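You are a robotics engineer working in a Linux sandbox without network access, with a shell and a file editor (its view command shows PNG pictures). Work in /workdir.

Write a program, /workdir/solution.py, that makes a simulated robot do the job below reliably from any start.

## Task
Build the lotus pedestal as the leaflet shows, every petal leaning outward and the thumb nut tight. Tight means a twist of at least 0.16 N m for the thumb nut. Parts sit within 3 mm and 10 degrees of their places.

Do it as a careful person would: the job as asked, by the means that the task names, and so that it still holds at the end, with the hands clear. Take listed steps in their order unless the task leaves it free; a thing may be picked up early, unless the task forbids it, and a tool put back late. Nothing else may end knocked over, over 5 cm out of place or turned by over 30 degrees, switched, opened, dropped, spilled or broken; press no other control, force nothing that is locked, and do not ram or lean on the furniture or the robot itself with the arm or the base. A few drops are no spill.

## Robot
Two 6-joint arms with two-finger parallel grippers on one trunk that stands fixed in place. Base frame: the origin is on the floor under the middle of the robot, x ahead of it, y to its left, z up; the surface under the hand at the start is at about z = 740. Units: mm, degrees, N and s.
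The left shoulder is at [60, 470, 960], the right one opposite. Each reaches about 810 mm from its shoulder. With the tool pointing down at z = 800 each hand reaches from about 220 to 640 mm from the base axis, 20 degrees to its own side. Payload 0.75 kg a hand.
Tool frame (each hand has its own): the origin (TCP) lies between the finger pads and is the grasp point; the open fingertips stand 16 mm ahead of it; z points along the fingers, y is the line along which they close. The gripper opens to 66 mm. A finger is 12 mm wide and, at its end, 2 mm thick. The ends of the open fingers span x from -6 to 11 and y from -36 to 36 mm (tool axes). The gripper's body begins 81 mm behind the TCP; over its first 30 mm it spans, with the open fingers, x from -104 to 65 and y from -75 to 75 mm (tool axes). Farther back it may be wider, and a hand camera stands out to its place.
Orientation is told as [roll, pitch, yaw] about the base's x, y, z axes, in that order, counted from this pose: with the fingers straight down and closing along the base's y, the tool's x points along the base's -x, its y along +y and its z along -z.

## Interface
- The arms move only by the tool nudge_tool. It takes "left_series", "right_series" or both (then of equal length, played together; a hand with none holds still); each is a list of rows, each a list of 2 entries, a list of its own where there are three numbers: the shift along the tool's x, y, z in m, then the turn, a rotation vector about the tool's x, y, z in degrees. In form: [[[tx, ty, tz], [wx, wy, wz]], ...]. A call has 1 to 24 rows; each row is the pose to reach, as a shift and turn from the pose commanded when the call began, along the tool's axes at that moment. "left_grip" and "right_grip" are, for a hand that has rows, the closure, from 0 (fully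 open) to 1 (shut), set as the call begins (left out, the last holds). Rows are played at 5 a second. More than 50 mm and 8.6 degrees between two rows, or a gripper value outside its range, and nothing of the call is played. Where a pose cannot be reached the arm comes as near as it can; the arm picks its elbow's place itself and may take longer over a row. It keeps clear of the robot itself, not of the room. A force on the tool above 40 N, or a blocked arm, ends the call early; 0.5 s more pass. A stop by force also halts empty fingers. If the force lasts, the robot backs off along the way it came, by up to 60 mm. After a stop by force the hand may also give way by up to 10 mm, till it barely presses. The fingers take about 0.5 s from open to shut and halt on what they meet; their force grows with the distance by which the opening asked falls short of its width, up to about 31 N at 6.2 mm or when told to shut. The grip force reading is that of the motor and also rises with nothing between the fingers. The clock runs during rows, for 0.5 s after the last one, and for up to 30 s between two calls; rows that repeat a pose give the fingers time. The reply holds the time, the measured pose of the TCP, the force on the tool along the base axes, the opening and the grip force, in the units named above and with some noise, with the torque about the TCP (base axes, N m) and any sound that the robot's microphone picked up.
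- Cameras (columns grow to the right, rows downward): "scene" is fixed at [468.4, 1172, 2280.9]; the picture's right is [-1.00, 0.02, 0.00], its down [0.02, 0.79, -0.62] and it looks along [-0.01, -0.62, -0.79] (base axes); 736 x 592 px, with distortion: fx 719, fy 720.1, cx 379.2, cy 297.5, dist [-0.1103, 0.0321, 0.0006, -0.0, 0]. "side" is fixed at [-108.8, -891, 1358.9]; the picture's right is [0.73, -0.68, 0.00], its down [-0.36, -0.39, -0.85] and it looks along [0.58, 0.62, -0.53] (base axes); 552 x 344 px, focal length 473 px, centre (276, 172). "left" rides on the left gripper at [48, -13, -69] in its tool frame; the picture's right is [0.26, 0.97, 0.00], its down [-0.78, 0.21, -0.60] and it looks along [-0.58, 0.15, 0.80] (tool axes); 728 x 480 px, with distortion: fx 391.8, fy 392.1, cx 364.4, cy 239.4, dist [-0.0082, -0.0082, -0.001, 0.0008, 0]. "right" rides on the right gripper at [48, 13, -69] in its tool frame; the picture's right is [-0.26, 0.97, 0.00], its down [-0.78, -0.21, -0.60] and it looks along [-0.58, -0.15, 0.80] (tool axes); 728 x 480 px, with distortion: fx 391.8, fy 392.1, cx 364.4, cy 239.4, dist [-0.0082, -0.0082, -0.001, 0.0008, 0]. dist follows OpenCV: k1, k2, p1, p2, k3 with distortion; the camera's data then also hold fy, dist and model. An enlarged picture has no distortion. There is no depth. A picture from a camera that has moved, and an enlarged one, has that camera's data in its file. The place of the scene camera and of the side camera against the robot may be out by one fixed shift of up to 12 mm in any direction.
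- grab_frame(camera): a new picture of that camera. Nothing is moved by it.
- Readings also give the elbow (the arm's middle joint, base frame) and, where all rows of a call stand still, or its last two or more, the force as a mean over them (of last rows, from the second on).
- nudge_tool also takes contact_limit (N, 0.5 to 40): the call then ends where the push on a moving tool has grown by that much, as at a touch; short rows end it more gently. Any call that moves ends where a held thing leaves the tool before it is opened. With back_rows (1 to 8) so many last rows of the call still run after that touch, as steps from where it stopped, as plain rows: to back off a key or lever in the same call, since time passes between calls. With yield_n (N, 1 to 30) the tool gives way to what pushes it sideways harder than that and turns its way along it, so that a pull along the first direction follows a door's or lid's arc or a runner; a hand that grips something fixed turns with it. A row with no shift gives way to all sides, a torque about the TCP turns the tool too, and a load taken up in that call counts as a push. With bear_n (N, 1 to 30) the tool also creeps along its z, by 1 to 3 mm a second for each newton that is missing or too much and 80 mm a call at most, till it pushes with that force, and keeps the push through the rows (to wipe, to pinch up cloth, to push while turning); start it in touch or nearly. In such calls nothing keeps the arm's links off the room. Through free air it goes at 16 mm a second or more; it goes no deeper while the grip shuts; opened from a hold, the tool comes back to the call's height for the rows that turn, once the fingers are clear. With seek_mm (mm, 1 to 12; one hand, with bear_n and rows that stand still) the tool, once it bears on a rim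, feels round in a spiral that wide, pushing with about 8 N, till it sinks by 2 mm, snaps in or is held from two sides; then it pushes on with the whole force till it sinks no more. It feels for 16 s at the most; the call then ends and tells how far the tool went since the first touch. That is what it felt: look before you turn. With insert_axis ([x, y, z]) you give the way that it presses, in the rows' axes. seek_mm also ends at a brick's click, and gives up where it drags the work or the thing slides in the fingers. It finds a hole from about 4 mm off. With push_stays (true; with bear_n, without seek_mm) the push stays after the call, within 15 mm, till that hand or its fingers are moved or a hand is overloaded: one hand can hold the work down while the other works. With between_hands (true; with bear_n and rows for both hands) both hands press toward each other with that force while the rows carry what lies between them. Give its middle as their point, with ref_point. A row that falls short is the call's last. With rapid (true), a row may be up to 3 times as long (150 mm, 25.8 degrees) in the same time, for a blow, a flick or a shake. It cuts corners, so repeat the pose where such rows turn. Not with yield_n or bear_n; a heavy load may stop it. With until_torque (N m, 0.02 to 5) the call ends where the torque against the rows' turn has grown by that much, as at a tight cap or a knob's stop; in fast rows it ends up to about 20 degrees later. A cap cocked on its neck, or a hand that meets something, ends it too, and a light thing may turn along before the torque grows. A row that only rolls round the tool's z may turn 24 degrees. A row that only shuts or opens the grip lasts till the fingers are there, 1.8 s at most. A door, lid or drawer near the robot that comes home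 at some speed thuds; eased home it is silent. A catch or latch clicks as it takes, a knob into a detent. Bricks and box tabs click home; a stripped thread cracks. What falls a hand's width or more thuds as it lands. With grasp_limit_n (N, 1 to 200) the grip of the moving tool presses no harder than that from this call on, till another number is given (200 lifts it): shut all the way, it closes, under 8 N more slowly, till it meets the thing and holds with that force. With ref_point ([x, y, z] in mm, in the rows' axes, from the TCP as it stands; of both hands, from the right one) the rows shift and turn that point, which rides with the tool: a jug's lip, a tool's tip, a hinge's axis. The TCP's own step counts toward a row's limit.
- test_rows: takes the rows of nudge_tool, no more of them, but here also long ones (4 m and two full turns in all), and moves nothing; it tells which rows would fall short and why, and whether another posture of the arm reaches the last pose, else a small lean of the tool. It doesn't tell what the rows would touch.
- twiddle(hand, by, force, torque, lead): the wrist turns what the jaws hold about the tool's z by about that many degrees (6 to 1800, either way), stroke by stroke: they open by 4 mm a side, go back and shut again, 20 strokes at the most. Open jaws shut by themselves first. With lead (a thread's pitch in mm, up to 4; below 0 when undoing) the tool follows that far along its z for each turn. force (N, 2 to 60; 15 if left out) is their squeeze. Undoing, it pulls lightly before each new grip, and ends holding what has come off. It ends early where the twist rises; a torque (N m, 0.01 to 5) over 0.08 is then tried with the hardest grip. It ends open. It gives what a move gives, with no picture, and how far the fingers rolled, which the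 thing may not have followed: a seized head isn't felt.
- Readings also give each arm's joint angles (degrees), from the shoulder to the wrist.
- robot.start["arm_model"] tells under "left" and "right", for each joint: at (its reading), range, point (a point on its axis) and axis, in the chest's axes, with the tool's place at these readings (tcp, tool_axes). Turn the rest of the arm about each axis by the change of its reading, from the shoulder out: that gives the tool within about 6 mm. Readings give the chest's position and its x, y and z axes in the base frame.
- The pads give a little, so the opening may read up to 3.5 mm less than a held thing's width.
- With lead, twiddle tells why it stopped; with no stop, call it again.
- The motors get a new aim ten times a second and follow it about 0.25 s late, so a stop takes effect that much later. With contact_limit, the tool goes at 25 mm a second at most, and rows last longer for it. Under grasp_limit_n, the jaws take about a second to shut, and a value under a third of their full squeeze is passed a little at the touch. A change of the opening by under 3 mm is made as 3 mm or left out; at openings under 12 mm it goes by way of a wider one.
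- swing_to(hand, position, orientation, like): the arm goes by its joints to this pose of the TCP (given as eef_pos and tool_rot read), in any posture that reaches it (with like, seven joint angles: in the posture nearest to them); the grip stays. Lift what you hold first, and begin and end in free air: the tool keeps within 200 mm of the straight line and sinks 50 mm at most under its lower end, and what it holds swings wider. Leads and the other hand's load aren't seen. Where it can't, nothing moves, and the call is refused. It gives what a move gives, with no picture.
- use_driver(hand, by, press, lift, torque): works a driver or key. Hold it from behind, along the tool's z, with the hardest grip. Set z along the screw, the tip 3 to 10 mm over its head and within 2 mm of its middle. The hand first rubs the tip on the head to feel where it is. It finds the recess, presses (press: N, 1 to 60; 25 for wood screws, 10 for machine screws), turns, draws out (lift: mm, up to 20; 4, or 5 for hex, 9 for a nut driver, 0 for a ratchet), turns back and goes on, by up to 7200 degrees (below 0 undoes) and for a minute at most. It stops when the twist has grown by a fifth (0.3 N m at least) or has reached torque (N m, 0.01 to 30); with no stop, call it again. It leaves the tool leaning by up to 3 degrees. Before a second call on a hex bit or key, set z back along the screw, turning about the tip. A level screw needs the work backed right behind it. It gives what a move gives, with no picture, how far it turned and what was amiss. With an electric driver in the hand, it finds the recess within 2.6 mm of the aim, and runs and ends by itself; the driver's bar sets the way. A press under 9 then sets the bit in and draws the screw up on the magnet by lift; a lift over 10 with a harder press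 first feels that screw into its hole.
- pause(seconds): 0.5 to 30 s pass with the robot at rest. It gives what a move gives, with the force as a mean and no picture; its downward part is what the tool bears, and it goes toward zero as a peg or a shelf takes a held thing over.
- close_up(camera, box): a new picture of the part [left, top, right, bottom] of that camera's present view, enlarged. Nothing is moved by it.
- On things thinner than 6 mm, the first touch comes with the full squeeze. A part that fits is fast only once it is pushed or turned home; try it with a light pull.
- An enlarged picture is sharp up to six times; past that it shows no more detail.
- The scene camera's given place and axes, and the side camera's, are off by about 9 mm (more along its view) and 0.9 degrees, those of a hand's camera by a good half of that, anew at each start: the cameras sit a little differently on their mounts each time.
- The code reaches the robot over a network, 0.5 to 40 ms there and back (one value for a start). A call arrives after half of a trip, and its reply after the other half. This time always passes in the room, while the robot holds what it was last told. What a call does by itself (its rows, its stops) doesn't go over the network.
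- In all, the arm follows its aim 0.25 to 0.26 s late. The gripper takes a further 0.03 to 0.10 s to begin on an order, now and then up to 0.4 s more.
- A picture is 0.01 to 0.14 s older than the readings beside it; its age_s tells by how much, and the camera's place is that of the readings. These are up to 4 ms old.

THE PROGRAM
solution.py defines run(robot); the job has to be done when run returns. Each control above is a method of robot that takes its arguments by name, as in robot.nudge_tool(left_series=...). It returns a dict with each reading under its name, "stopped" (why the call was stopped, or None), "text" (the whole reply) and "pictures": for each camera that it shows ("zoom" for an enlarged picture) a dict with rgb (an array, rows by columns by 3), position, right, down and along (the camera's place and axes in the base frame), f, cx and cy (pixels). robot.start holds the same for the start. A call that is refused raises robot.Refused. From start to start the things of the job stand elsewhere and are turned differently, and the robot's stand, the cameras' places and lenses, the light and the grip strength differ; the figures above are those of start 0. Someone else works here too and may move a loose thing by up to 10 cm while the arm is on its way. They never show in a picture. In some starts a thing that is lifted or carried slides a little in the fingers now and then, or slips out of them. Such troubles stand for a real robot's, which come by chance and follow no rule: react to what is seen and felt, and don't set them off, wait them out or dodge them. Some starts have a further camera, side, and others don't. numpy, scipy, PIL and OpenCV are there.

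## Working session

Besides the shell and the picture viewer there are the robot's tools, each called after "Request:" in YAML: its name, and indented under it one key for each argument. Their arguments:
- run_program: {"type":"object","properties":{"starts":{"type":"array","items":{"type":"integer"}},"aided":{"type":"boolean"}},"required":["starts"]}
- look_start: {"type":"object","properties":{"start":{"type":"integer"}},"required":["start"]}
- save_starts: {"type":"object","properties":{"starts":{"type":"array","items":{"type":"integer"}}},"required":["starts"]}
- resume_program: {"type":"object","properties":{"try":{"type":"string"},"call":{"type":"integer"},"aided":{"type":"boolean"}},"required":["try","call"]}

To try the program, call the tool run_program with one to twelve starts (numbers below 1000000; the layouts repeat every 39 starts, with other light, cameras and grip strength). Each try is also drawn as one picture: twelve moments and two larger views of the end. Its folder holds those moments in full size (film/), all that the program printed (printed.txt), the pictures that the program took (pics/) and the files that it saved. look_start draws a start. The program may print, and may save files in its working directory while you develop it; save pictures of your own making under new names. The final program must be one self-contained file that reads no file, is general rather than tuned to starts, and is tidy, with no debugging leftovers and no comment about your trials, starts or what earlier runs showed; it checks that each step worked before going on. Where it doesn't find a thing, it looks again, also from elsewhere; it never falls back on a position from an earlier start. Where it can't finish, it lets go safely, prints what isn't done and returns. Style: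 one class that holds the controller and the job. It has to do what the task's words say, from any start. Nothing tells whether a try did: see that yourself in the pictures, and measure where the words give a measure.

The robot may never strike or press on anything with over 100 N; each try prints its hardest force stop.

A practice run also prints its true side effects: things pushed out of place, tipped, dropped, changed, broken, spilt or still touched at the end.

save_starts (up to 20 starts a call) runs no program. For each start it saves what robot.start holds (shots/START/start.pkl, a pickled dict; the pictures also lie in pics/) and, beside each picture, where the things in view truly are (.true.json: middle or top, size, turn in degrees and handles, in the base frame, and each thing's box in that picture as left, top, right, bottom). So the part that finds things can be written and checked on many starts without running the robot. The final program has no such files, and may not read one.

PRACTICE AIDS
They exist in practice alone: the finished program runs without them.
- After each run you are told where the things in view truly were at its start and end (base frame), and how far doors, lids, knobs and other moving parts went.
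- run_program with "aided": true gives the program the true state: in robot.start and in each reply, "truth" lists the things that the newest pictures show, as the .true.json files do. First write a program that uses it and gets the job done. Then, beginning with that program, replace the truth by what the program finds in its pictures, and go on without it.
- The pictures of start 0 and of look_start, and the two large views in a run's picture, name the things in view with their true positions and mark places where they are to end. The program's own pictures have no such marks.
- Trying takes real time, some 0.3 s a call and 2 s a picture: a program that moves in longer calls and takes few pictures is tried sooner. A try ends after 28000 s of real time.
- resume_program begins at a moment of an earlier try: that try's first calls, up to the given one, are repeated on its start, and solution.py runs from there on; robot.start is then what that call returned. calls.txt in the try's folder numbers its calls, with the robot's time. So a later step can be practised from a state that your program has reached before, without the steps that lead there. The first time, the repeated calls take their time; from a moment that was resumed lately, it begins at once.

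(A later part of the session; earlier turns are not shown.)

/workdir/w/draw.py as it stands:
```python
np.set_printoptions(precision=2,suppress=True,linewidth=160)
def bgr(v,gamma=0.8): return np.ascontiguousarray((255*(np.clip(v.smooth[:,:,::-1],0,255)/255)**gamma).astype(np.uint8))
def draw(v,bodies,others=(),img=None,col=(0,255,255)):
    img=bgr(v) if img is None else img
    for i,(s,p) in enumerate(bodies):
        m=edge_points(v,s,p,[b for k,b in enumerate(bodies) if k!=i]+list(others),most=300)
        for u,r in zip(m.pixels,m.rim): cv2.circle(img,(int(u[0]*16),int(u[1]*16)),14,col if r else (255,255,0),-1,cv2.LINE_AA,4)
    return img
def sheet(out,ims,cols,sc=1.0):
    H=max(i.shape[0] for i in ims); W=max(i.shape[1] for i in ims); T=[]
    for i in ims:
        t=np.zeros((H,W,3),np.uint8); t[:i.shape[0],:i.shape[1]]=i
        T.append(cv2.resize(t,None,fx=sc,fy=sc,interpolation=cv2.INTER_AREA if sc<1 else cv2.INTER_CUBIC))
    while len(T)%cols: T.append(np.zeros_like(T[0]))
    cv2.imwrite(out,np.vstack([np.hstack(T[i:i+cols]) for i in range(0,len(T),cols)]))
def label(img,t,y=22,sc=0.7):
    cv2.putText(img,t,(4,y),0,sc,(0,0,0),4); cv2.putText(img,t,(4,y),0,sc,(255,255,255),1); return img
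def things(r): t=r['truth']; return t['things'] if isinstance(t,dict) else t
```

```bash
cd /workdir && cat src/f_control.py && cat w/tail.py
```

```text
# ---------------------------------------------------------------- the robot at work

class LotusBuilder:
    """Drives both arms, keeps track of what is on the table, and builds the pedestal."""

    def __init__(self, robot):
        self.robot = robot
        self.arms = {side: Record(name=name, side=side, offsets=np.zeros(6), mount=np.eye(4), way=np.zeros(6, int),
                                  learnt_lag=np.zeros((2, 6)), lens=robot.start["pictures"][name], load=None)
                     for name, side in (("left", 1), ("right", -1))}
        self.things = []
        self.fixtures = []
        self.base = self.table = self.table_size = None
        self.searches = 0
        self.take_in(robot.start)
        for arm in self.arms.values():
            self.lose_aim(arm)

    # ------------------------------------------------------------ readings

    def take_in(self, reply):
        """Keeps the readings; the tool's pose refines the coarser joint angles."""
        for arm in self.arms.values():
            joints = np.delete(np.array(reply[f"{arm.name}_joint angles"], float), 2)
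            pose = reading_pose(reply[f"{arm.name}_eef_pos"], reply[f"{arm.name}_tool_rot"])
            arm.read = least_squares(lambda q: np.r_[step_between(pose, tool_of(arm.side, q)), 2 * (q - joints)],
                                     joints, rounds=1)
            arm.width = reply[f"{arm.name}_width"]
            if arm.load and arm.width < 0.4 * arm.load.width:
                arm.load = None
        return reply

    def joints(self, arm):
        return arm.read + arm.offsets

    def tool(self, arm):
        return tool_of(arm.side, self.joints(arm))

    def other(self, arm):
        return self.arms[-arm.side]

    def reach(self, arm, pose):
        """The joints that truly put the tool at the pose, or None."""
        joints = joints_of(arm.side, pose)
        if joints is None or (joints - arm.offsets < LOWEST).any() or (joints - arm.offsets > HIGHEST).any():
            return None
        return joints

    # ------------------------------------------------------------ moving

    def lag(self, arm, read, way):
        return (usual_lag(arm.side, read) + arm.learnt_lag)[way, np.arange(6)]

    def lose_aim(self, arm):
        """After a stop, the commanded joints can only be guessed."""
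        arm.aim = arm.read + usual_lag(arm.side, arm.read).mean(0)
        arm.anchored = False

    def anchor(self, arm):
        """Makes the commanded joints known again, by a swing to where the arm is."""
        pose = tool_of(arm.side, arm.aim)
        r = (pose @ turn(Y * 180))[:3, :3]
        rotation = [bearing([r[2, 2], r[2, 1]]), -float(np.degrees(np.arcsin(r[2, 0]))), bearing(r[:2, 0])]
        try:
            self.take_in(self.robot.swing_to(hand=arm.name, position=pose[:3, 3].tolist(), orientation=rotation,
                                             like=np.insert(arm.aim, 2, 0).tolist()))
            arm.anchored = True
        except self.robot.Refused:
            pass

    def play(self, aims, width=None, **options):
        """Plays rows of commanded joints, given for each side; False if the robot stopped short."""
        count = max(len(rows) for rows in aims.values())
        for side in aims if width is not None else ():
            options[f"{self.arms[side].name}_grip"] = float(np.clip(1 - width / 66, 0, 1))
        for first in range(0, count, 22):
            chunks = {side: [rows[min(k, len(rows) - 1)] for k in range(first, min(first + 22, count))]
                      for side, rows in aims.items()}
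            for side, chunk in chunks.items():
                back = inverse(tool_of(side, self.arms[side].aim))
                steps = [back @ tool_of(side, joints) for joints in chunk]
                options[f"{self.arms[side].name}_series"] = [[(s[:3, 3] / 1000).tolist(), turn_of(s).tolist()]
                                                             for s in steps]
            reply = self.take_in(self.robot.nudge_tool(**options))
            if reply["stopped"] or "out of reach" in reply["text"]:
                for side in aims:
                    self.lose_aim(self.arms[side])
                return False
            for side, chunk in chunks.items():
                self.arms[side].aim = chunk[-1]
        return True

    def rows_for(self, arm, route, pace):
        """Commanded joints along a route of true joints, at up to pace mm a row, leading each joint's friction."""
        route = np.array([arm.read] + [joints - arm.offsets for joints in route])
        dense = subdivided(route, 3)
        poses = [tool_of(arm.side, joints) for joints in dense]
        steps = np.array([step_between(a, b) for a, b in zip(poses, poses[1:])])
        effort = np.maximum(np.linalg.norm(steps[:, :3], axis=1), 5.7 * np.linalg.norm(steps[:, 3:], axis=1))
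        effort = np.r_[0, np.cumsum(np.maximum(effort, 3 * np.abs(np.diff(dense, axis=0)).max(1)) + 1e-6)]
        shares = np.r_[0.4, np.ones(int(max(effort[-1] / pace + 0.3, 0))), 0.3] if effort[-1] > 3 else np.ones(1)
        marks = np.cumsum(shares) / shares.sum() * effort[-1]
        rows, before, aim = [], arm.read, arm.aim
        for joints in np.array([np.interp(marks, effort, column) for column in dense.T]).T:
            moving = np.abs(joints - before) > 0.02
            arm.way = np.where(moving, joints < before, arm.way)
            before = np.where(moving, joints, before)
            aim = np.where(moving, joints + self.lag(arm, joints, arm.way), aim)
            rows.append(aim)
        return self.within_limits(arm, rows)

    def within_limits(self, arm, rows):
        """The rows, with more between those that lie too far apart."""
        checked, waiting = [arm.aim], list(rows)
        while waiting:
            step = step_between(tool_of(arm.side, checked[-1]), tool_of(arm.side, waiting[0]))
            if norm(step[:3]) < 48.5 and norm(step[3:]) < 8.2:
                checked.append(waiting.pop(0))
            else:
                waiting.insert(0, (checked[-1] + waiting[0]) / 2)
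        return checked[1:]

    def follow(self, routes, pace=42.0, free=True, **options):
        """Moves arms along routes of true joints; in free air, it learns how far each joint trails."""
        before = {side: self.arms[side].read for side in routes}
        done = self.play({side: self.rows_for(self.arms[side], route, pace) for side, route in routes.items()},
                         **options)
        for side in routes if done and free else ():
            arm = self.arms[side]
            surprise = np.clip(arm.aim - arm.read - self.lag(arm, arm.read, arm.way), -0.6, 0.6)
            went = (arm.read - before[side]) * (1 - 2 * arm.way) > 0.25
            arm.learnt_lag[arm.way, np.arange(6)] += 0.4 * surprise * went
        return done

    def line(self, arm, start, end):
        """Joints along the straight line between two tool poses, or None if it leaves the arm's reach."""
        step = step_between(start, end)
        parts = np.linspace(0, 1, 2 + int(max(norm(step[:3]) / 12, norm(step[3:]) / 5)))[1:]
        route = [self.reach(arm, moved(start, step * part)) for part in parts]
        if any(joints is None for joints in route) or (len(route) > 1 and np.abs(np.diff(route, axis=0)).max() > 40):
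            return None
        return route

    def glide(self, arm, pose, pace=25.0, free=True, **options):
        """Moves the tool straight to the pose."""
        route = self.line(arm, self.tool(arm), pose)
        return route is not None and self.follow({arm.side: route}, pace, free, **options)

    def settle(self, arm, pose, point=(4, 0, 14), tolerance=0.9, tries=3):
        """Creeps until a point of the tool is where the pose puts it; tells how far off it stays."""
        goal = joints_of(arm.side, pose)
        for remaining in range(tries, -1, -1):
            here = carry(self.tool(arm), point)
            miss = norm((here - carry(pose, point)) * [1, 1, 0.6])
            if miss < tolerance or not remaining or goal is None:
                return miss
            error = goal - self.joints(arm)
            effect = [norm(carry(tool_of(arm.side, self.joints(arm) + step), point) - here) for step in np.diag(error)]
            moving = (np.array(effect) > tolerance / 2) | (np.abs(error) > 0.8)
            way = np.where(moving, error < 0, arm.way)
            turned_back = arm.read + error + 0.85 * self.lag(arm, arm.read, way) + 0.15 * (arm.aim - arm.read)
            aim = np.where(way != arm.way, turned_back, arm.aim + 0.85 * error * moving)
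            arm.way = way
            self.play({arm.side: self.within_limits(arm, [aim])})

    def grip(self, arm, width):
        """Opens or shuts the jaws to a width; tells the width that they reached."""
        self.play({arm.side: [arm.aim]}, width)
        return arm.width

    def strain(self, arm, joints):
        """A cost for postures near the joints' limits or with a twisted wrist."""
        read = joints - arm.offsets
        room = np.minimum(read - LOWEST, HIGHEST - read)
        return float((np.clip(1 - room / 22, 0, 1) ** 2).sum() + (read[3] / 150) ** 2 + (read[5] / 300) ** 2)

    def ranked(self, arm, options):
        """Those options whose tool pose is in reach, cheapest first, with the posture's strain counted in."""
        reached = [(option, self.reach(arm, option.pose)) for option in options]
        for option, joints in reached:
            option.cost += np.inf if joints is None else self.strain(arm, joints)
        return sorted((option for option, joints in reached if joints is not None), key=lambda option: option.cost)

    # ------------------------------------------------------------ keeping clear

    def hand_bodies(self, side, pose, width):
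        return [(PALM_SOLIDS[side], pose)] + [(FINGER_SOLIDS[sign], pose @ shift(Y * sign * width / 2))
                                              for sign in (1, -1)]

    def arm_bodies(self, arm, joints, width=None):
        """The palm, the two fingers, the forearm and, unless a width is given, what the hand holds."""
        pose = tool_of(arm.side, joints)
        elbow = elbow_of(arm.side, joints)
        bodies = self.hand_bodies(arm.side, pose, arm.width if width is None else width)
        bodies.append((FOREARM_SOLID, frame(elbow, pose[:3, 3] - HAND * pose[:3, 2] - elbow, Z)))
        if arm.load and width is None:
            bodies.append((arm.load.kind.solid, pose @ arm.load.hold))
        return bodies

    def obstacles(self, arm=None, spare=()):
        """All but the table that is in an arm's way, leaving out the spared things."""
        bodies = self.fixtures + [(thing.kind.solid, thing.pose) for thing in self.things if not is_one_of(thing, spare)]
        return bodies + (self.arm_bodies(self.other(arm), self.joints(self.other(arm))) if arm else [])

    def clearance(self, bodies, obstacles, enough=30.0, table=True):
        gap = enough
        for body in bodies:
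            if table:
                gap = min(gap, (body[0].dots @ body[1][2, :3]).min() + body[1][2, 3] - TABLE)
            for obstacle in obstacles:
                gap = gap_between(body, obstacle, gap) if gap > 0 else gap
        return gap

    def room_for(self, arm, poses, width, obstacles, enough=10.0):
        """The least gap around a hand at these poses. Its body needs more, and its fingertips may meet the table."""
        gap = enough
        for pose in poses:
            joints = self.reach(arm, pose)
            if joints is None:
                return -np.inf
            palm, *fingers, forearm = self.arm_bodies(arm, joints, width)
            if self.clearance(fingers, []) < -1.0:
                return -1.0
            gap = self.clearance(fingers, obstacles, gap, table=False)
            gap = self.clearance([palm, forearm], obstacles, gap + 6) - 6 if gap > 0 else gap
            if gap <= 0:
                break
        return gap

    def route_is_clear(self, arm, route, obstacles, ends, margin):
        """Whether a route keeps a margin, which may shrink toward the gaps at its two ends."""
        dense = subdivided(route, np.array([2.5, 2.5, 2.5, 5, 5, 8]))
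        places = np.array([carry(tool_of(arm.side, joints), [[0, 0, 0], [0, 75, -90]]) for joints in dense])
        gone = np.r_[0, np.cumsum(np.linalg.norm(np.diff(places, axis=0), axis=2).max(1))] * margin / 150
        margins = np.minimum(margin, np.minimum(ends[0] + gone, ends[1] + gone[-1] - gone) - 3)
        order = np.argsort((np.arange(len(dense)) * 0.618) % 1)
        return all(self.clearance(self.arm_bodies(arm, dense[k]), obstacles, max(margins[k], 0) + 1) >= margins[k]
                   for k in order)

    def route_to(self, arm, goal):
        """A clear route of joints to the goal: direct, or by way of higher poses. None if there is none."""
        start, obstacles = self.joints(arm), self.obstacles(arm)
        ends = [self.clearance(self.arm_bodies(arm, joints), obstacles) for joints in (start, goal)]
        if ends[1] < 3:
            return None

        def exits(joints):
            pose = tool_of(arm.side, joints)
            toward = unit((shoulder_of(arm.side) - pose[:3, 3]) * [1, 1, 0])
            ways = [-70 * pose[:3, 2], 60 * Z + 15 * toward, 140 * Z + 50 * toward, 230 * Z + 110 * toward,
                    110 * Z - 25 * toward, 70 * Z + 90 * arm.side * Y]
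            found = [self.reach(arm, shift(way) @ pose) for way in ways]
            return [[]] + [[via] for via in found if via is not None and np.abs(via - joints).max() < 100]

        middles = [[], [np.r_[(start + goal)[0] / 2, -10, 95, (start + goal)[3] / 2, 70, (start + goal)[5] / 2]],
                   [np.r_[start[0], -10, 95, start[3:]], np.r_[goal[0], -10, 95, goal[3:]]]]
        routes = [np.array([start, *out, *middle, *into, goal])
                  for out in exits(start) for middle in middles for into in exits(goal)]
        routes.sort(key=lambda route: np.abs(np.diff(route, axis=0) * [5, 5, 5, 3, 3, 3]).max(1).sum() + 5 * len(route))
        return next((route[1:] for margin in (22, 10) for route in routes
                     if self.route_is_clear(arm, route, obstacles, ends, margin)), None)

    def travel(self, arm, pose, **options):
        """Takes the tool to the pose by a clear route."""
        goal = self.reach(arm, pose)
        route = None if goal is None else self.route_to(arm, goal)
        done = route is not None and self.follow({arm.side: route}, 36.0 if arm.load else 45.0, **options)
        if done and not arm.anchored and self.clearance(self.arm_bodies(arm, goal), self.obstacles(arm), 50) >= 50:
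            self.anchor(arm)
        return done

    def bring(self, arm, pose, **options):
        """Travels to the pose; if need be, the other hand makes way first."""
        return self.travel(arm, pose, **options) or self.park(self.other(arm)) and self.travel(arm, pose, **options)

    def park(self, arm):
        return self.travel(arm, frame([400, 400 * arm.side, 1020], -Z, heading(180 - 12 * arm.side)))

    # ------------------------------------------------------------ looking

    def place_view(self, view):
        """Gives a view its camera's true pose."""
        arm = self.arms[view.side]
        view.pose = (tool_of(arm.side, view.read + arm.offsets) @ inverse(tool_of(arm.side, view.read))
                     @ view.reported @ arm.mount)

    def covers(self, arm, pose=None, own=True):
        """The shapes of a hand that hide things from a camera."""
        pose = self.tool(arm) if pose is None else pose
        fingers = [(FINGER_COVERS[sign], pose @ shift(Y * sign * arm.width / 2)) for sign in (1, -1)]
        return fingers if own else fingers + [(PALM_COVERS[arm.side], pose)]

    def camera(self, arm, pose=None):
        """The view that the hand's camera has from a tool pose, without a picture."""
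        pose = self.tool(arm) if pose is None else pose
        return Record(pose=pose @ camera_mount(arm.side) @ arm.mount, f=arm.lens["f"],
                      middle=np.array([arm.lens["cx"], arm.lens["cy"]]), size=np.array(arm.lens["rgb"].shape[1::-1]),
                      covers=self.covers(arm, pose) + self.covers(self.other(arm), own=False))

    def look(self, arm, points=None, margin=8.0):
        """A picture from the hand's camera; given points, enlarged to them and margin mm around."""
        camera, box = self.camera(arm), None
        if points is not None:
            pixels = np.clip(project(camera, points), 0, camera.size)
            rim = margin * camera.f / norm(np.mean(points, axis=0) - camera.pose[:3, 3])
            share = max(((np.ptp(pixels, axis=0) + 2 * rim) / camera.size).max(), 0.2)
            if share < 0.85:
                half = camera.size * share / 2
                middle = np.clip((pixels.min(0) + pixels.max(0)) / 2, half, camera.size - half)
                box = [int(edge) for edge in np.r_[middle - half, middle + half]]
        if box:
            view = make_view(self.robot.close_up(camera=arm.name, box=box)["pictures"]["zoom"])
        else:
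            view = make_view(self.robot.grab_frame(camera=arm.name)["pictures"][arm.name])
        view.side, view.read, view.covers = arm.side, arm.read, camera.covers
        self.place_view(view)
        return view

    def looking_pose(self, arm, target, azimuth, rise, distance, roll=0.0, row=130):
        """The tool pose whose camera sees the target in that picture row, from that direction.

        Without roll, the camera is on top of the hand and the picture is level.
        """
        sight = -heading(azimuth, rise)
        camera = frame(target - distance * sight, sight, heading(azimuth + 90)) @ turn(Z * roll)
        tip = np.degrees(np.arctan((row - arm.lens["cy"]) / arm.lens["f"]))
        return camera @ turn(X * tip) @ inverse(camera_mount(arm.side) @ arm.mount)

    def look_at(self, arm, points, wishes, spare=(), frame_points=None):
        """Goes to see points from the best of the wished (cost, azimuth, rise, distance) places; a view or None."""
        target = np.mean(points, axis=0)
        other = self.other(arm)
        screens = self.shapes(spare) + self.covers(other, own=False)
        screens += [(other.load.kind.shape, self.tool(other) @ other.load.hold)] if other.load else []
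        options = []
        for cost, azimuth, rise, distance in wishes:
            poses = [self.looking_pose(arm, target, azimuth, rise, distance, roll) for roll in range(-180, 180, 30)]
            blocked = hidden(self.camera(arm, poses[0]), points, screens).mean()
            options += [Record(cost=cost + 4 * blocked, pose=pose) for pose in poses]
        options = self.ranked(arm, options)
        for option in options:
            option.cost += np.abs(self.reach(arm, option.pose) - self.joints(arm)).max() / 200
        obstacles = self.obstacles(arm)
        clear = (option.pose for option in sorted(options, key=lambda option: option.cost)
                 if self.room_for(arm, [option.pose], 66, obstacles, 16) >= 16)
        if any(self.travel(arm, pose, width=None if arm.load else 66) for _, pose in zip(range(6), clear)):
            return self.look(arm, frame_points)
        return None

    def azimuth_of(self, arm, point):
        """The direction in which the arm's shoulder lies from a point."""
        return bearing(shoulder_of(arm.side) - point)



# ======================= development harness
import pickle, time, sys, os, traceback
exec(open('/workdir/w/draw.py').read())
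class Spy:
    def __init__(s,robot): s.r=robot; s.start=robot.start; s.Refused=robot.Refused; s.log=[]; s.n=0; s.last=robot.start; s.truth=robot.start.get('truth'); s.t0=time.time()
    def __getattr__(s,name):
        def call(**kw):
            if name not in('grab_frame','close_up'): flush_snaps()
            s.n+=1; r=getattr(s.r,name)(**kw); e={k:v for k,v in r.items() if k not in('pictures','truth')}; e['call']=name; e['n']=s.n
            e['kw']={k:(v if 'series' not in k else len(v)) for k,v in kw.items()}; s.log.append(e)
            if 'time_s' in r: s.last=r
            if 'truth' in r: s.truth=r['truth']
            if r.get('stopped'): note('STOPPED',name,r['stopped'])
            for line in r.get('text','').split('\n'):
                if 'out of reach' in line: note('SHORT',line[-110:])
            for line in r.get('text','').split('\n'):
                if 'sound' in line or 'heard' in line: note('SOUND',line)
            return r
        return call
LOG=open('log.txt','w'); SPY=None; VIEWS=[]; PENDING=[]; B=None; STACKN=[]; KINDS={k.name:k for k in [BASE,LEAFLET,*RACKS,*LOOSE]}
def short(x):
    if isinstance(x,(float,np.floating)): return f'{x:.2f}'
    if isinstance(x,np.ndarray): return short(np.r_[x[:3,3],turn_of(x)]) if x.shape==(4,4) else '['+' '.join(f'{v:.1f}' for v in x.ravel()[:8])+']'
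    if isinstance(x,Record):
        if hasattr(x,'smooth'): return f'view{getattr(x,"n","")}'
        if hasattr(x,'name'): return x.name
        if hasattr(x,'kind') and hasattr(x,'pose'): return f'{getattr(x.kind,"name","")}@{short(x.pose[:3,3])}'
        return '{'+' '.join(f'{k}={short(v)}' for k,v in vars(x).items() if k in('style','cost','room','drop','width','opening'))+'}'
    if isinstance(x,(list,tuple)): return '('+','.join(short(v) for v in x[:6])+')'
    return str(x)
def note(*a):
    print(f"[{SPY.n} {SPY.last['time_s']:.0f}s]"+' '*len(STACKN),*[short(x) for x in a],file=LOG,flush=True)
def world(b):
    return dict(things=[(t.kind.name,t.pose,t.seat) for t in b.things],loads={s:(a.load.kind.name,a.load.hold,a.load.width,a.load.by_faces) for s,a in b.arms.items() if a.load},table=b.table,table_size=b.table_size,
                arms={s:{k:v for k,v in vars(a).items() if k not in('lens','load')} for s,a in b.arms.items()})
def flush_snaps():
    while PENDING:
        v,V=PENDING.pop(0); V['world']=world(B); V['true_pose']=v.pose
        if v.smooth is None or B.table is None: continue
        bodies=B.shapes()+[(a.load.kind.shape,B.tool(a)@a.load.hold) for a in B.arms.values() if a.load]
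        cv2.imwrite(f'd{v.n:04d}.jpg',label(draw(v,bodies),f'{v.n} {V["tag"]}'),[1,80])
_look=LotusBuilder.look
def look(self,arm,*a,**k):
    v=_look(self,arm,*a,**k); v.n=SPY.n
    V=dict(n=SPY.n,side=arm.side,read=arm.read,pose=v.pose,reported=v.reported,f=v.f,middle=v.middle,tools={s:self.tool(x) for s,x in self.arms.items()},widths={s:x.width for s,x in self.arms.items()},truth=SPY.truth,tag=STACKN[-1] if STACKN else None,before=world(self))
    VIEWS.append(V); PENDING.append((v,V))
    return v
LotusBuilder.look=look
_play=LotusBuilder.play
def play(self,aims,*a,**k):
    r=_play(self,aims,*a,**k); SPY.log[-1]['aim']={s:a.aim.copy() for s,a in self.arms.items()}; SPY.log[-1]['read']={s:a.read.copy() for s,a in self.arms.items()}; SPY.log[-1]['tag']=STACKN[-1] if STACKN else None
    return r
LotusBuilder.play=play
def traced(name,enter):
    f=getattr(LotusBuilder,name)
    def g(self,*a,**k):
        if enter: note('>',name,*a[:3]); STACKN.append(name)
        t0=time.process_time(); h=[x.load.hold for x in a[:1] if name=='measure_load' and x.load]
        try: r=f(self,*a,**k)
        except Exception as e:
            if not getattr(e,'told',0): note('!!',name,repr(e)); e.told=1; flush_snaps()
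            raise
        finally:
            if enter: STACKN.pop()
        dt=time.process_time()-t0
        if not enter: note(name,*[x for x in a[:1] if isinstance(x,Record)],'->',r,*([step_between(h[0],a[0].load.hold)] if h and a[0].load else []),*([f'cpu {dt:.0f}'] if dt>3 else []))
        return r
    setattr(LotusBuilder,name,g)
for n in 'calibrate tour_base survey search_for inspect take lay_down drag put_on_post confirm_seated arrange_base shift_base hand_over insert confirm_petal screw_on fetch locate_base'.split():
    if hasattr(LotusBuilder,n): traced(n,True)
for n in 'plan_hub_grasp plan_petal_grasp measure_load true_view lower peck settle grip meeting add identify_afresh'.split(): traced(n,False)
_advance=LotusBuilder.advance; CHECK={}
def advance(self,kind):
    CHECK[SPY.n]=world(self); dump(self)
    return _advance(self,kind)
LotusBuilder.advance=advance
def dump(b):
    pickle.dump(SPY.log,open('log.pkl','wb')); pickle.dump(dict(views=VIEWS,checks=CHECK,cal={s:(a.offsets,a.mount) for s,a in b.arms.items()}),open('views.pkl','wb'))
def restore(b,W):
    b.things=[Record(kind=KINDS[n],pose=p,seat=s,failures=0) for n,p,s in W['things']]; b.base=b.all_of(BASE)[0]; b.table,b.table_size=W['table'],W['table_size']
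    b.fixtures=[(WALL_SOLID,b.table),(PLATFORM_SOLID,np.eye(4))]
    for s,a in b.arms.items():
        vars(a).update({k:v for k,v in W['arms'][s].items() if k not in('read','width')}); l=W['loads'].get(s); a.load=l and Record(kind=KINDS[l[0]],hold=l[1],width=l[2],by_faces=l[3])
def run(robot):
    global SPY,B
    SPY=Spy(robot)
    if 'arm_model' not in robot.start or robot.start.get('time_s',1)>0:
        SPY.start=SPY.last=dict(robot.pause(seconds=0.5)); SPY.start['pictures']={c:pickle.load(open('/workdir/shots/0/start.pkl','rb'))['pictures'][c] for c in('left','right')}
    B=b=LotusBuilder(SPY)
    try: experiment(b)
    except RuntimeError as e: print('gave up:',e)
    except Exception: print(traceback.format_exc()[-500:]); note(traceback.format_exc())
    flush_snaps(); dump(b)
    print('built',len(b.built())-1,'calls',SPY.n,'sim',SPY.last['time_s'],'real',round(time.time()-SPY.t0),'cpu',round(time.process_time()))
```

```bash
cd /workdir && cat src/h_find.py src/i_handle.py
```

```text
    # ------------------------------------------------------------ finding things
    # A thing's seat is its pose on the base once it is built in, and None until then.

    def shapes(self, spare=()):
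        return [(thing.kind.shape, thing.pose) for thing in self.things if not is_one_of(thing, spare)]

    def all_of(self, *kinds):
        return [thing for thing in self.things if is_one_of(thing.kind, kinds)]

    def built(self, *kinds):
        return [thing for thing in (self.all_of(*kinds) if kinds else self.things) if thing.seat is not None]

    def missing(self, kinds):
        held = [arm.load.kind for arm in self.arms.values() if arm.load]
        return [kind for kind in kinds if len(self.all_of(kind)) + is_one_of(kind, held) < kind.count]

    def forget(self, thing):
        self.things = [other for other in self.things if other is not thing]

    def add(self, found, seat=None):
        if found:
            self.things.append(Record(kind=found.kind, pose=found.pose, seat=seat, failures=0))
        return found and self.things[-1]

    def possible(self, found):
        """Whether a thing could lie so: on something, and not inside another."""
        body = found.kind.solid, found.pose
        known = [(thing.kind.solid, thing.pose) for thing in self.things] + self.fixtures[:1]
        return (-7 < self.clearance([body], known, 9) < 8
                and all(norm(middle_of(found) - middle_of(other)) > 12 for other in self.things))

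    def views_of(self, point, views, most=3):
        """Those views that show a point, the ones that have it nearest to their free middle first."""
        leaflets = [(LEAFLET.shape, thing.pose) for thing in self.all_of(LEAFLET)]
        clear = [view for view in views if inside(view, project(view, point), 15)
                 and not hidden(view, point[None], view.covers + leaflets)[0]]
        return sorted(clear, key=lambda view: norm(project(view, point) - view.size * [0.5, 0.3]))[:most]

    def unexplained(self, view):
        """How densely a view shows unknown things on the table about each place, at a quarter of its size."""
        pixels = np.dstack(np.meshgrid(np.arange(0, view.size[0], 4), np.arange(0, view.size[1], 4)))
        colours, points = view.smooth[::4, ::4], on_level(view, pixels, TABLE)
        local = carry(inverse(self.table), points)
        odd = (local[..., 0] > 4 - self.table_size[0]) & (np.abs(local[..., 1]) < self.table_size[1] / 2 - 12)
        odd &= (local[..., 0] < -4) & (not_green(colours) > 0.5) | (local[..., 0] < 40) & (redness(colours) > 0.9)
        odd &= np.linalg.norm(points - view.pose[:3, 3], axis=2) < 2.2 * (view.pose[2, 3] - TABLE)
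        racks = self.all_of(*RACKS)
        odd[odd] = ~hidden(view, points[odd], view.covers + self.shapes(racks))
        pale = odd & (colours[..., 0] < 1.6 * colours[..., 1])
        odd[pale] = ~hidden(view, points[pale], [(rack.kind.shape, rack.pose) for rack in racks])
        scale = view.f / norm(on_level(view, view.middle, TABLE) - view.pose[:3, 3]) / 4
        return cv2.GaussianBlur(odd.astype(np.float32), (0, 0), max(7 * scale, 0.5)), scale

    def explain(self, views, kinds, least):
        """Seeks missing things of these kinds wherever a view is at least that dense with the unknown."""
        for view in views:
            tried = []
            while len(tried) < 14 and self.missing(kinds):
                density, scale = self.unexplained(view)
                for place in tried:
                    cv2.circle(density, place, int(22 * scale), 0, -1)
                _, most, _, place = cv2.minMaxLoc(density)
                if most < least:
                    break
                tried.append(place)
                pixel = np.array(place) * 4.0
                colours = cv2.getRectSubPix(view.smooth, (int(60 * scale) + 1,) * 2, tuple(pixel))
                likely = [kind for kind in self.missing(kinds) if kind.tint(colours).mean() > 0.12]
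                seeing = self.views_of(on_level(view, pixel, TABLE + 8), views)
                if likely and (is_one_of(view, seeing[:2]) or least < 0.5):
                    more = [other for other in seeing if other is not view][:2]
                    self.add(identify([view, *more], pixel, likely, self.shapes(), self.possible))

    def search_racks(self, views, standing):
        """Petals on a rack have nearly its colour, so they are sought by their edges alone."""
        for rack in self.all_of(*RACKS):
            for kind, slot in [(kind, slot) for kind in PETALS for slot in rack.kind.slots] if standing else ():
                pose = rack.pose @ slot @ turn(Y * 4)
                seeing = self.views_of(carry(pose, kind.solid.middle), views)
                taken = any(norm(thing.pose[:3, 3] - pose[:3, 3]) < 12 for thing in self.all_of(*PETALS))
                if seeing and self.missing([kind]) and not taken:
                    found = fit_across(seeing, kind, pose, [2, 2, 1.5, 3, 3, 3], self.shapes())
                    self.add(found.support > 0.62 and found.share > 0.35 and found)
            seeing = [] if standing else self.views_of(middle_of(rack), views)
            for first, view in enumerate(seeing):
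                while self.missing(LOOSE) and self.add(identify(
                        seeing[first:] + seeing[:first], project(view, middle_of(rack)), self.missing(LOOSE),
                        self.shapes(), self.possible, TABLE + rack.kind.height, reach=100)):
                    pass

    def discover(self, views):
        """Finds the things in the views that aren't known yet, the big ones first."""
        self.explain(views, [*RACKS, *LOOSE], 0.995)
        self.search_racks(views, standing=True)
        for least in (0.55, 0.28):
            self.explain(views, [*RACKS, *LOOSE], least)
        self.search_racks(views, standing=False)

    def review(self, views, point, radius):
        """Checks the loose things around a point against fresh views, and finds those that have moved."""
        doubtful = []
        for thing in self.all_of(*RACKS, *LOOSE):
            seeing = self.views_of(middle_of(thing), views)
            if seeing and thing.seat is None and norm(middle_of(thing) - point) < radius + thing.kind.solid.radius:
                found = fit_across(seeing, thing.kind, thing.pose, slack_of(thing), self.shapes([thing]))
                if found.support > 0.72 and found.share > 0.3:
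                    thing.pose = found.pose
                elif found.share > 0.45:
                    doubtful.append((thing, found, seeing[0]))
                    self.forget(thing)
        known = list(self.things)
        self.discover(views)
        for thing, found, view in doubtful:
            new = [other for other in self.all_of(thing.kind) if not is_one_of(other, known)
                   and norm(middle_of(other) - middle_of(thing)) < 25]
            colours = cv2.getRectSubPix(view.smooth, (21, 21), tuple(project(view, middle_of(thing))))
            if new:
                new[0].failures = thing.failures
            elif self.missing([thing.kind]) and (found.support > 0.55 or greenness(colours).mean() < 0.3
                                                 and not is_one_of(thing.kind, LOOSE)):
                self.things.append(thing)

    def map_room(self, views):
        """Finds the table's top, the wall behind it and the leaflet."""
        (along, across), yaw = outline_of_table(views)
        self.table = upright(about_z(yaw) @ [along[1], across.mean(), TABLE], yaw)
        self.table_size = along[1] - along[0], across[1] - across[0]
        self.fixtures = [(WALL_SOLID, self.table), (PLATFORM_SOLID, np.eye(4))]
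        guess = self.table @ shift(X * -200)
        guesses = [(LEAFLET, guess @ turn(Z * angle), ON_A_LEVEL) for angle in range(-9, 10, 3)]
        near = sorted(views, key=lambda view: -edge_points(view, LEAFLET.shape, guess).length)[:4]
        found = [best_match(near[k:] + near[:k], guesses, 70, self.shapes(), tried=2) for k in range(len(near))]
        self.add(max(found, key=lambda match: match.support if match else 0))

    def survey(self, arm, swerve=0.0):
        """Pictures that cover the arm's half of the table; swerve shifts them all a little."""
        self.park(self.other(arm))
        views = []
        for x, y, rise, roll in ((580, 130, 88, -30), (580, 580, 88, -30), (380, 570, 88, 170), (480, 480, 88, 150),
                                 (630, 380, 70, -150), (330, 330, 88, 150), (280, 180, 88, 150)):
            target = np.array([x + swerve, (y - swerve) * arm.side, TABLE])
            poses = (self.looking_pose(arm, target, self.azimuth_of(arm, target), rise - less, 380 - abs(swerve),
                                       roll * arm.side, 150) for less in (0, 7, 14, 22, 30))
            if any(self.travel(arm, pose, width=None if arm.load else 66) for pose in poses):
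                views.append(self.look(arm))
        return views

    def search_for(self, kind):
        """Looks the table over for a part that isn't where it was, from new places each time."""
        self.searches += 1
        for side in (kind.side, -kind.side):
            if len(self.all_of(kind)) == len(self.built(kind)):
                self.review(self.survey(self.arms[side], 45 * np.sin(2.4 * self.searches)), self.base.pose[:3, 3], 1000)
        need(len(self.all_of(kind)) > len(self.built(kind)), f"no {kind.name} is to be seen")

    # ------------------------------------------------------------ picking up and laying down

    def inspect(self, arm, thing):
        """Looks at a loose thing and its neighbours from near by; the thing as it is now."""
        middle, views = middle_of(thing), []
        toward = self.azimuth_of(arm, middle)
        wishes = [((75 - rise) / 30 + abs(aside) / 100 + distance / 150, toward + aside, rise, distance)
                  for rise in (75, 62, 50, 40) for aside in (0, 40, -40, 90, -90, 180) for distance in (190, 240, 300)]
        points = carry(thing.pose, thing.kind.solid.dots[::6])
        views.append(need(self.look_at(arm, points, wishes, [thing]), f"can't get a look at the {thing.kind.name}"))
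        self.review(views, middle, 70)
        if thing.failures or not (is_one_of(thing, self.things) and lies_level(thing)):
            first = unit(views[0].pose[:3, 3] - middle)
            wishes = [(abs(angle_between(first, heading(toward + aside, rise)) - 40) / 10 + distance / 150,
                       toward + aside, rise, distance) for rise in (85, 70, 55, 40) for aside in range(-180, 180, 30)
                      for distance in (190, 250)]
            views += filter(None, [self.look_at(arm, points, wishes, [thing])])
            thing = self.identify_afresh(thing, views)
        near = [other for other in self.all_of(thing.kind) if other.seat is None and norm(middle_of(other) - middle) < 40]
        return min(need(near, f"the {thing.kind.name} isn't where it was"), key=lambda t: norm(middle_of(t) - middle))

    def identify_afresh(self, thing, views):
        """Weighs what is known of a thing against a new search for it in the views."""
        near = [other for other in self.all_of(thing.kind)
                if other.seat is None and norm(middle_of(other) - middle_of(thing)) < 30]
        if near:
            thing = min(near, key=lambda other: norm(middle_of(other) - middle_of(thing)))
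            self.forget(thing)
        found = [identify(order, project(order[0], middle_of(thing)), [thing.kind], self.shapes(), self.possible)
                 for order in (views, views[::-1])[:len(views)]]
        kept = fit_across(views, thing.kind, thing.pose, [4, 4, 4, 7, 7, 7], self.shapes())
        best = max(filter(None, [kept, *found]), key=lambda match: match.support + 0.02 * lies_level(match))
        if best.support > 0.55 and self.missing([thing.kind]):
            thing.pose = best.pose
            self.things.append(thing)
        self.discover(views)
        return thing

    def clear_grasps(self, arm, thing, grasps, most=400):
        """Those grasps of a thing for which there is reach and room, about the cheapest first."""
        others, body = self.obstacles(arm, [thing]), [(thing.kind.solid, thing.pose)]
        others = [other for other in others if gap_between(other, body[0], 420) < 420 or other[0] is WALL_SOLID]
        for grasp in grasps:
            grasp.pose, grasp.opening = thing.pose @ inverse(grasp.hold), min(grasp.width + 2 * grasp.spare, 66)
        for grasp in self.ranked(arm, grasps)[:most]:
            poses = [grasp.pose @ shift(-Z * back) for back in (0, 12, 26)]
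            grasp.room = self.room_for(arm, poses, grasp.opening, others)
            if grasp.room > 0.5 and self.room_for(arm, [grasp.pose @ shift(-Z * STAND_OFF)], 66, others + body) > 3:
                grasp.cost += (1 - grasp.room / 10) ** 2 * 1.5
                yield grasp

    def take(self, arm, thing, grasp):
        """Looks once more from close by, grips the thing and lifts it clear."""
        kind, name = thing.kind, thing.kind.name
        need(self.bring(arm, grasp.pose @ shift(-Z * STAND_OFF), width=66), f"no way to the {name}")
        view = self.look(arm, corners_of(kind, thing.pose), 12)
        found = fit_across([view], kind, thing.pose, slack_of(thing), self.shapes([thing]))
        if found.share > 0.25:
            need(found.support > 0.5, f"the {name} isn't where it was")
            thing.pose = found.pose
        pose = thing.pose @ inverse(grasp.hold)
        need(self.glide(arm, pose @ shift(-Z * 13), width=grasp.opening), f"can't reach the {name}")
        self.settle(arm, pose @ shift(-Z * 13), tolerance=1.3, tries=2)
        self.glide(arm, pose, 9, free=False)
        self.settle(arm, pose, tolerance=1.2, tries=1)
        if not -5.5 < self.grip(arm, 0) - grasp.width < 3 or arm.width < 0.4 * grasp.width:
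            self.let_go(arm, grasp.opening)
            need(False, f"the grip on the {name} failed")
        self.forget(thing)
        arm.load = Record(kind=kind, hold=grasp.hold, width=arm.width, by_faces=grasp.by_faces)
        self.draw_back(arm, [Z * 16, Z * 50], [Z * 16, Z * 25 - pose[:3, 2] * 40], [-pose[:3, 2] * 50])
        need(arm.load, f"the {name} slipped")
        if not grasp.by_faces:
            self.measure_load(arm, [self.look(arm, corners_of(kind, self.tool(arm) @ arm.load.hold))], [3, 3, 3, 6, 6, 6])

    def draw_back(self, arm, *ways, width=None):
        """Moves the tool away by the first of the ways, each a list of shifts, that is in reach."""
        here = self.tool(arm)
        for way in ways:
            poses = [here] + [shift(step) @ here for step in way]
            lines = [self.line(arm, a, b) for a, b in zip(poses, poses[1:])]
            if all(lines):
                return self.follow({arm.side: sum(lines, [])}, 18, False, width=width)
        return False

    def let_go(self, arm, opening, way=None):
        """Opens the jaws and draws the hand back, along the fingers unless told otherwise."""
        arm.load = None
        self.grip(arm, opening)
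        way = -self.tool(arm)[:3, 2] if way is None else way
        self.draw_back(arm, [way * 55], [way * 25, way * 35 + 30 * Z], [way * 25])

    def measure_load(self, arm, views, slack):
        """Learns from the views how the part sits in the jaws; tells how well they bear it out."""
        load = need(arm.load, "a part slipped from the jaws")
        expected, shapes = self.tool(arm) @ load.hold, self.shapes()
        found = fit_across(views, load.kind, expected, slack, shapes)
        if found.support < 0.55:
            pivot = self.tool(arm) @ shift(TIP)
            slips = [turn(axis * angle) for axis in (X, Y) for angle in (-28, -13, 13, 28)] + [shift(Z * 7), shift(Z * 14)]
            guesses = [(load.kind, pivot @ slip @ inverse(pivot) @ expected, [5, 5, 5, 9, 9, 9]) for slip in slips]
            slipped = best_match(views, guesses, 8, shapes, lambda match: match.length > 0.6 * found.length, 10)
            found = slipped if slipped and slipped.support > max(found.support + 0.1, 0.6) else found
        if found.support > 0.5:
            load.hold = inverse(self.tool(arm)) @ found.pose
        return found.support

    def free_places(self, arm, radius):
        """Places on the table that are easy to reach, as (cost, point); open ones cost less."""
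        places = np.array([[x, y * arm.side, TABLE + 6] for x in range(300, 660, 20) for y in range(150, 640, 20)])
        room = np.min([distances(*body, places) for body in self.obstacles()], axis=0) - radius
        edge = carry(inverse(self.table), places)[:, 0] + self.table_size[0] - radius
        span = np.linalg.norm((places - shoulder_of(arm.side))[:, :2], axis=1)
        costs = np.clip(1 - room / 50, 0, 9) ** 2 * 3 + np.clip(1 - edge / 70, 0, 9) ** 2 * 3 + ((span - 440) / 130) ** 2
        return [(costs[k], places[k]) for k in np.argsort(costs) if room[k] > 4 and edge[k] > 0]

    def lay_down(self, arm):
        """Puts what the hand holds on a free place, as near to its usual attitude as the hold allows."""
        load = arm.load
        kind, obstacles = load.kind, self.obstacles(arm)
        usual = usual_attitudes(kind)[0]
        tool = usual @ inverse(load.hold)
        steepness = angle_between(tool[:3, 2], -Z)
        axis = unit(cross(tool[:3, 2], -Z) + 1e-6 * X)
        for extra, lean in enumerate([0] + [steepness - most for most in (50, 35, 15) if most < steepness]):
            attitude = rested(kind, turn(axis * lean) @ usual, TABLE + 1)
            attitude = shift(-carry(attitude, kind.solid.middle) * [1, 1, 0]) @ attitude
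            options = [Record(cost=cost, part=upright(place * [1, 1, 0], yaw) @ attitude)
                       for cost, place in self.free_places(arm, kind.solid.radius)[:60:3] for yaw in range(0, 360, 20)]
            for option in options:
                option.pose = option.part @ inverse(load.hold)
            for option in self.ranked(arm, options)[:60]:
                for height in (0, 2, 5):
                    pose = shift(Z * height) @ option.pose
                    if (self.room_for(arm, [pose], min(load.width + 16, 66), obstacles) > 3
                            and self.travel(arm, shift(Z * 35) @ pose)):
                        need(arm.load, f"the {kind.name} slipped")
                        self.glide(arm, pose, 12, free=False)
                        self.let_go(arm, load.width + 16)
                        return self.add(Record(kind=kind, pose=option.part))
        need(False, f"there is no place to lay the {kind.name} down")

    def strokes(self, arm, thing):
        """Straight strokes over the table that bring a thing nearer to an open place, the best first."""
        fixed = self.obstacles(spare=[other for other in self.all_of(*LOOSE) if other.seat is None])
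        everything = self.obstacles(spare=[thing])
        outward, along = -self.table[:3, 0], self.table[:3, 1] * arm.side

        def gap_at(way, obstacles):
            return self.clearance([(thing.kind.solid, shift(way) @ thing.pose)], obstacles, 30, table=False)

        def awkwardness(first, second):
            end = middle_of(thing) + first + second
            depth = -carry(inverse(self.table), end)[0]
            span = norm((end - shoulder_of(arm.side))[:2])
            return (max(span - 600, 0) / 30 + max(105 - depth, 0) / 18 + max(depth + 70 - self.table_size[0], 0) / 10
                    + max(abs(carry(inverse(self.table), end)[1]) + 80 - self.table_size[1] / 2, 0) / 10
                    + (30 - gap_at(first + second, everything)) / 10 + norm(first) / 150 + norm(second) / 150)

        ways = [(along * a + outward * drift, outward * b) for a in range(-200, 341, 20) for b in range(0, 141, 20)
                for drift in (0, 10, -10, 22, -22)[:5 if a else 1] if abs(a) + b > 30]
        least = min(gap_at(np.zeros(3), fixed), 0) - 4
        for first, second in sorted(ways, key=lambda way: awkwardness(*way))[:300]:
            path = subdivided(np.array([0 * first, first, first + second]), 15)
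            if all(gap_at(way, fixed) >= least for way in path):
                yield first if norm(first) > 45 else first + second

    def drag(self, arm, thing):
        """Draws a thing that is hard to grip toward an open place, under the shut fingertips; False if it can't."""
        obstacles = self.obstacles(arm, [thing])
        for _, stroke in zip(range(12), self.strokes(arm, thing)):
            spot = pressing_point(thing, unit(stroke))
            toward = self.azimuth_of(arm, spot)
            options = [Record(cost=(tilt / 40) ** 2 + abs(aside) / 60 + bool(flip % 180),
                              pose=shift(spot) @ inverse(hub_hold((0, 0), toward + aside, tilt, flip)))
                       for tilt in (0, 15, 25, 33, 40, 45, 50) for aside in (0, 20, -20, 40, -40)
                       for flip in (0, 180, 150, 210)]
            ahead = [body for body in obstacles if not any(body[0] is kind.solid for kind in LOOSE)]
            for option in self.ranked(arm, options):
                poses = [shift(way) @ option.pose for way in subdivided(np.array([0 * stroke, stroke]), 15)]
                pressed = [self.reach(arm, shift(-Z * 7) @ pose) for pose in poses]
                start = shift(Z * 12) @ option.pose @ shift(-Z * 25)
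                if (all(joints is not None for joints in pressed) and self.room_for(arm, poses, 0, ahead) > 0.5
                        and self.room_for(arm, [option.pose, start], 0, obstacles) > 0.5
                        and self.bring(arm, start, width=0)):
                    self.glide(arm, shift(Z * 8) @ option.pose)
                    self.settle(arm, shift(Z * 8) @ option.pose, tolerance=1.8, tries=2)
                    self.follow({arm.side: pressed[:1]}, 8, False)
                    self.follow({arm.side: pressed}, 12, False)
                    self.draw_back(arm, [Z * 20, Z * 55], [Z * 20 - option.pose[:3, 2] * 30])
                    thing.pose = shift(stroke) @ thing.pose
                    return True
        return False
```

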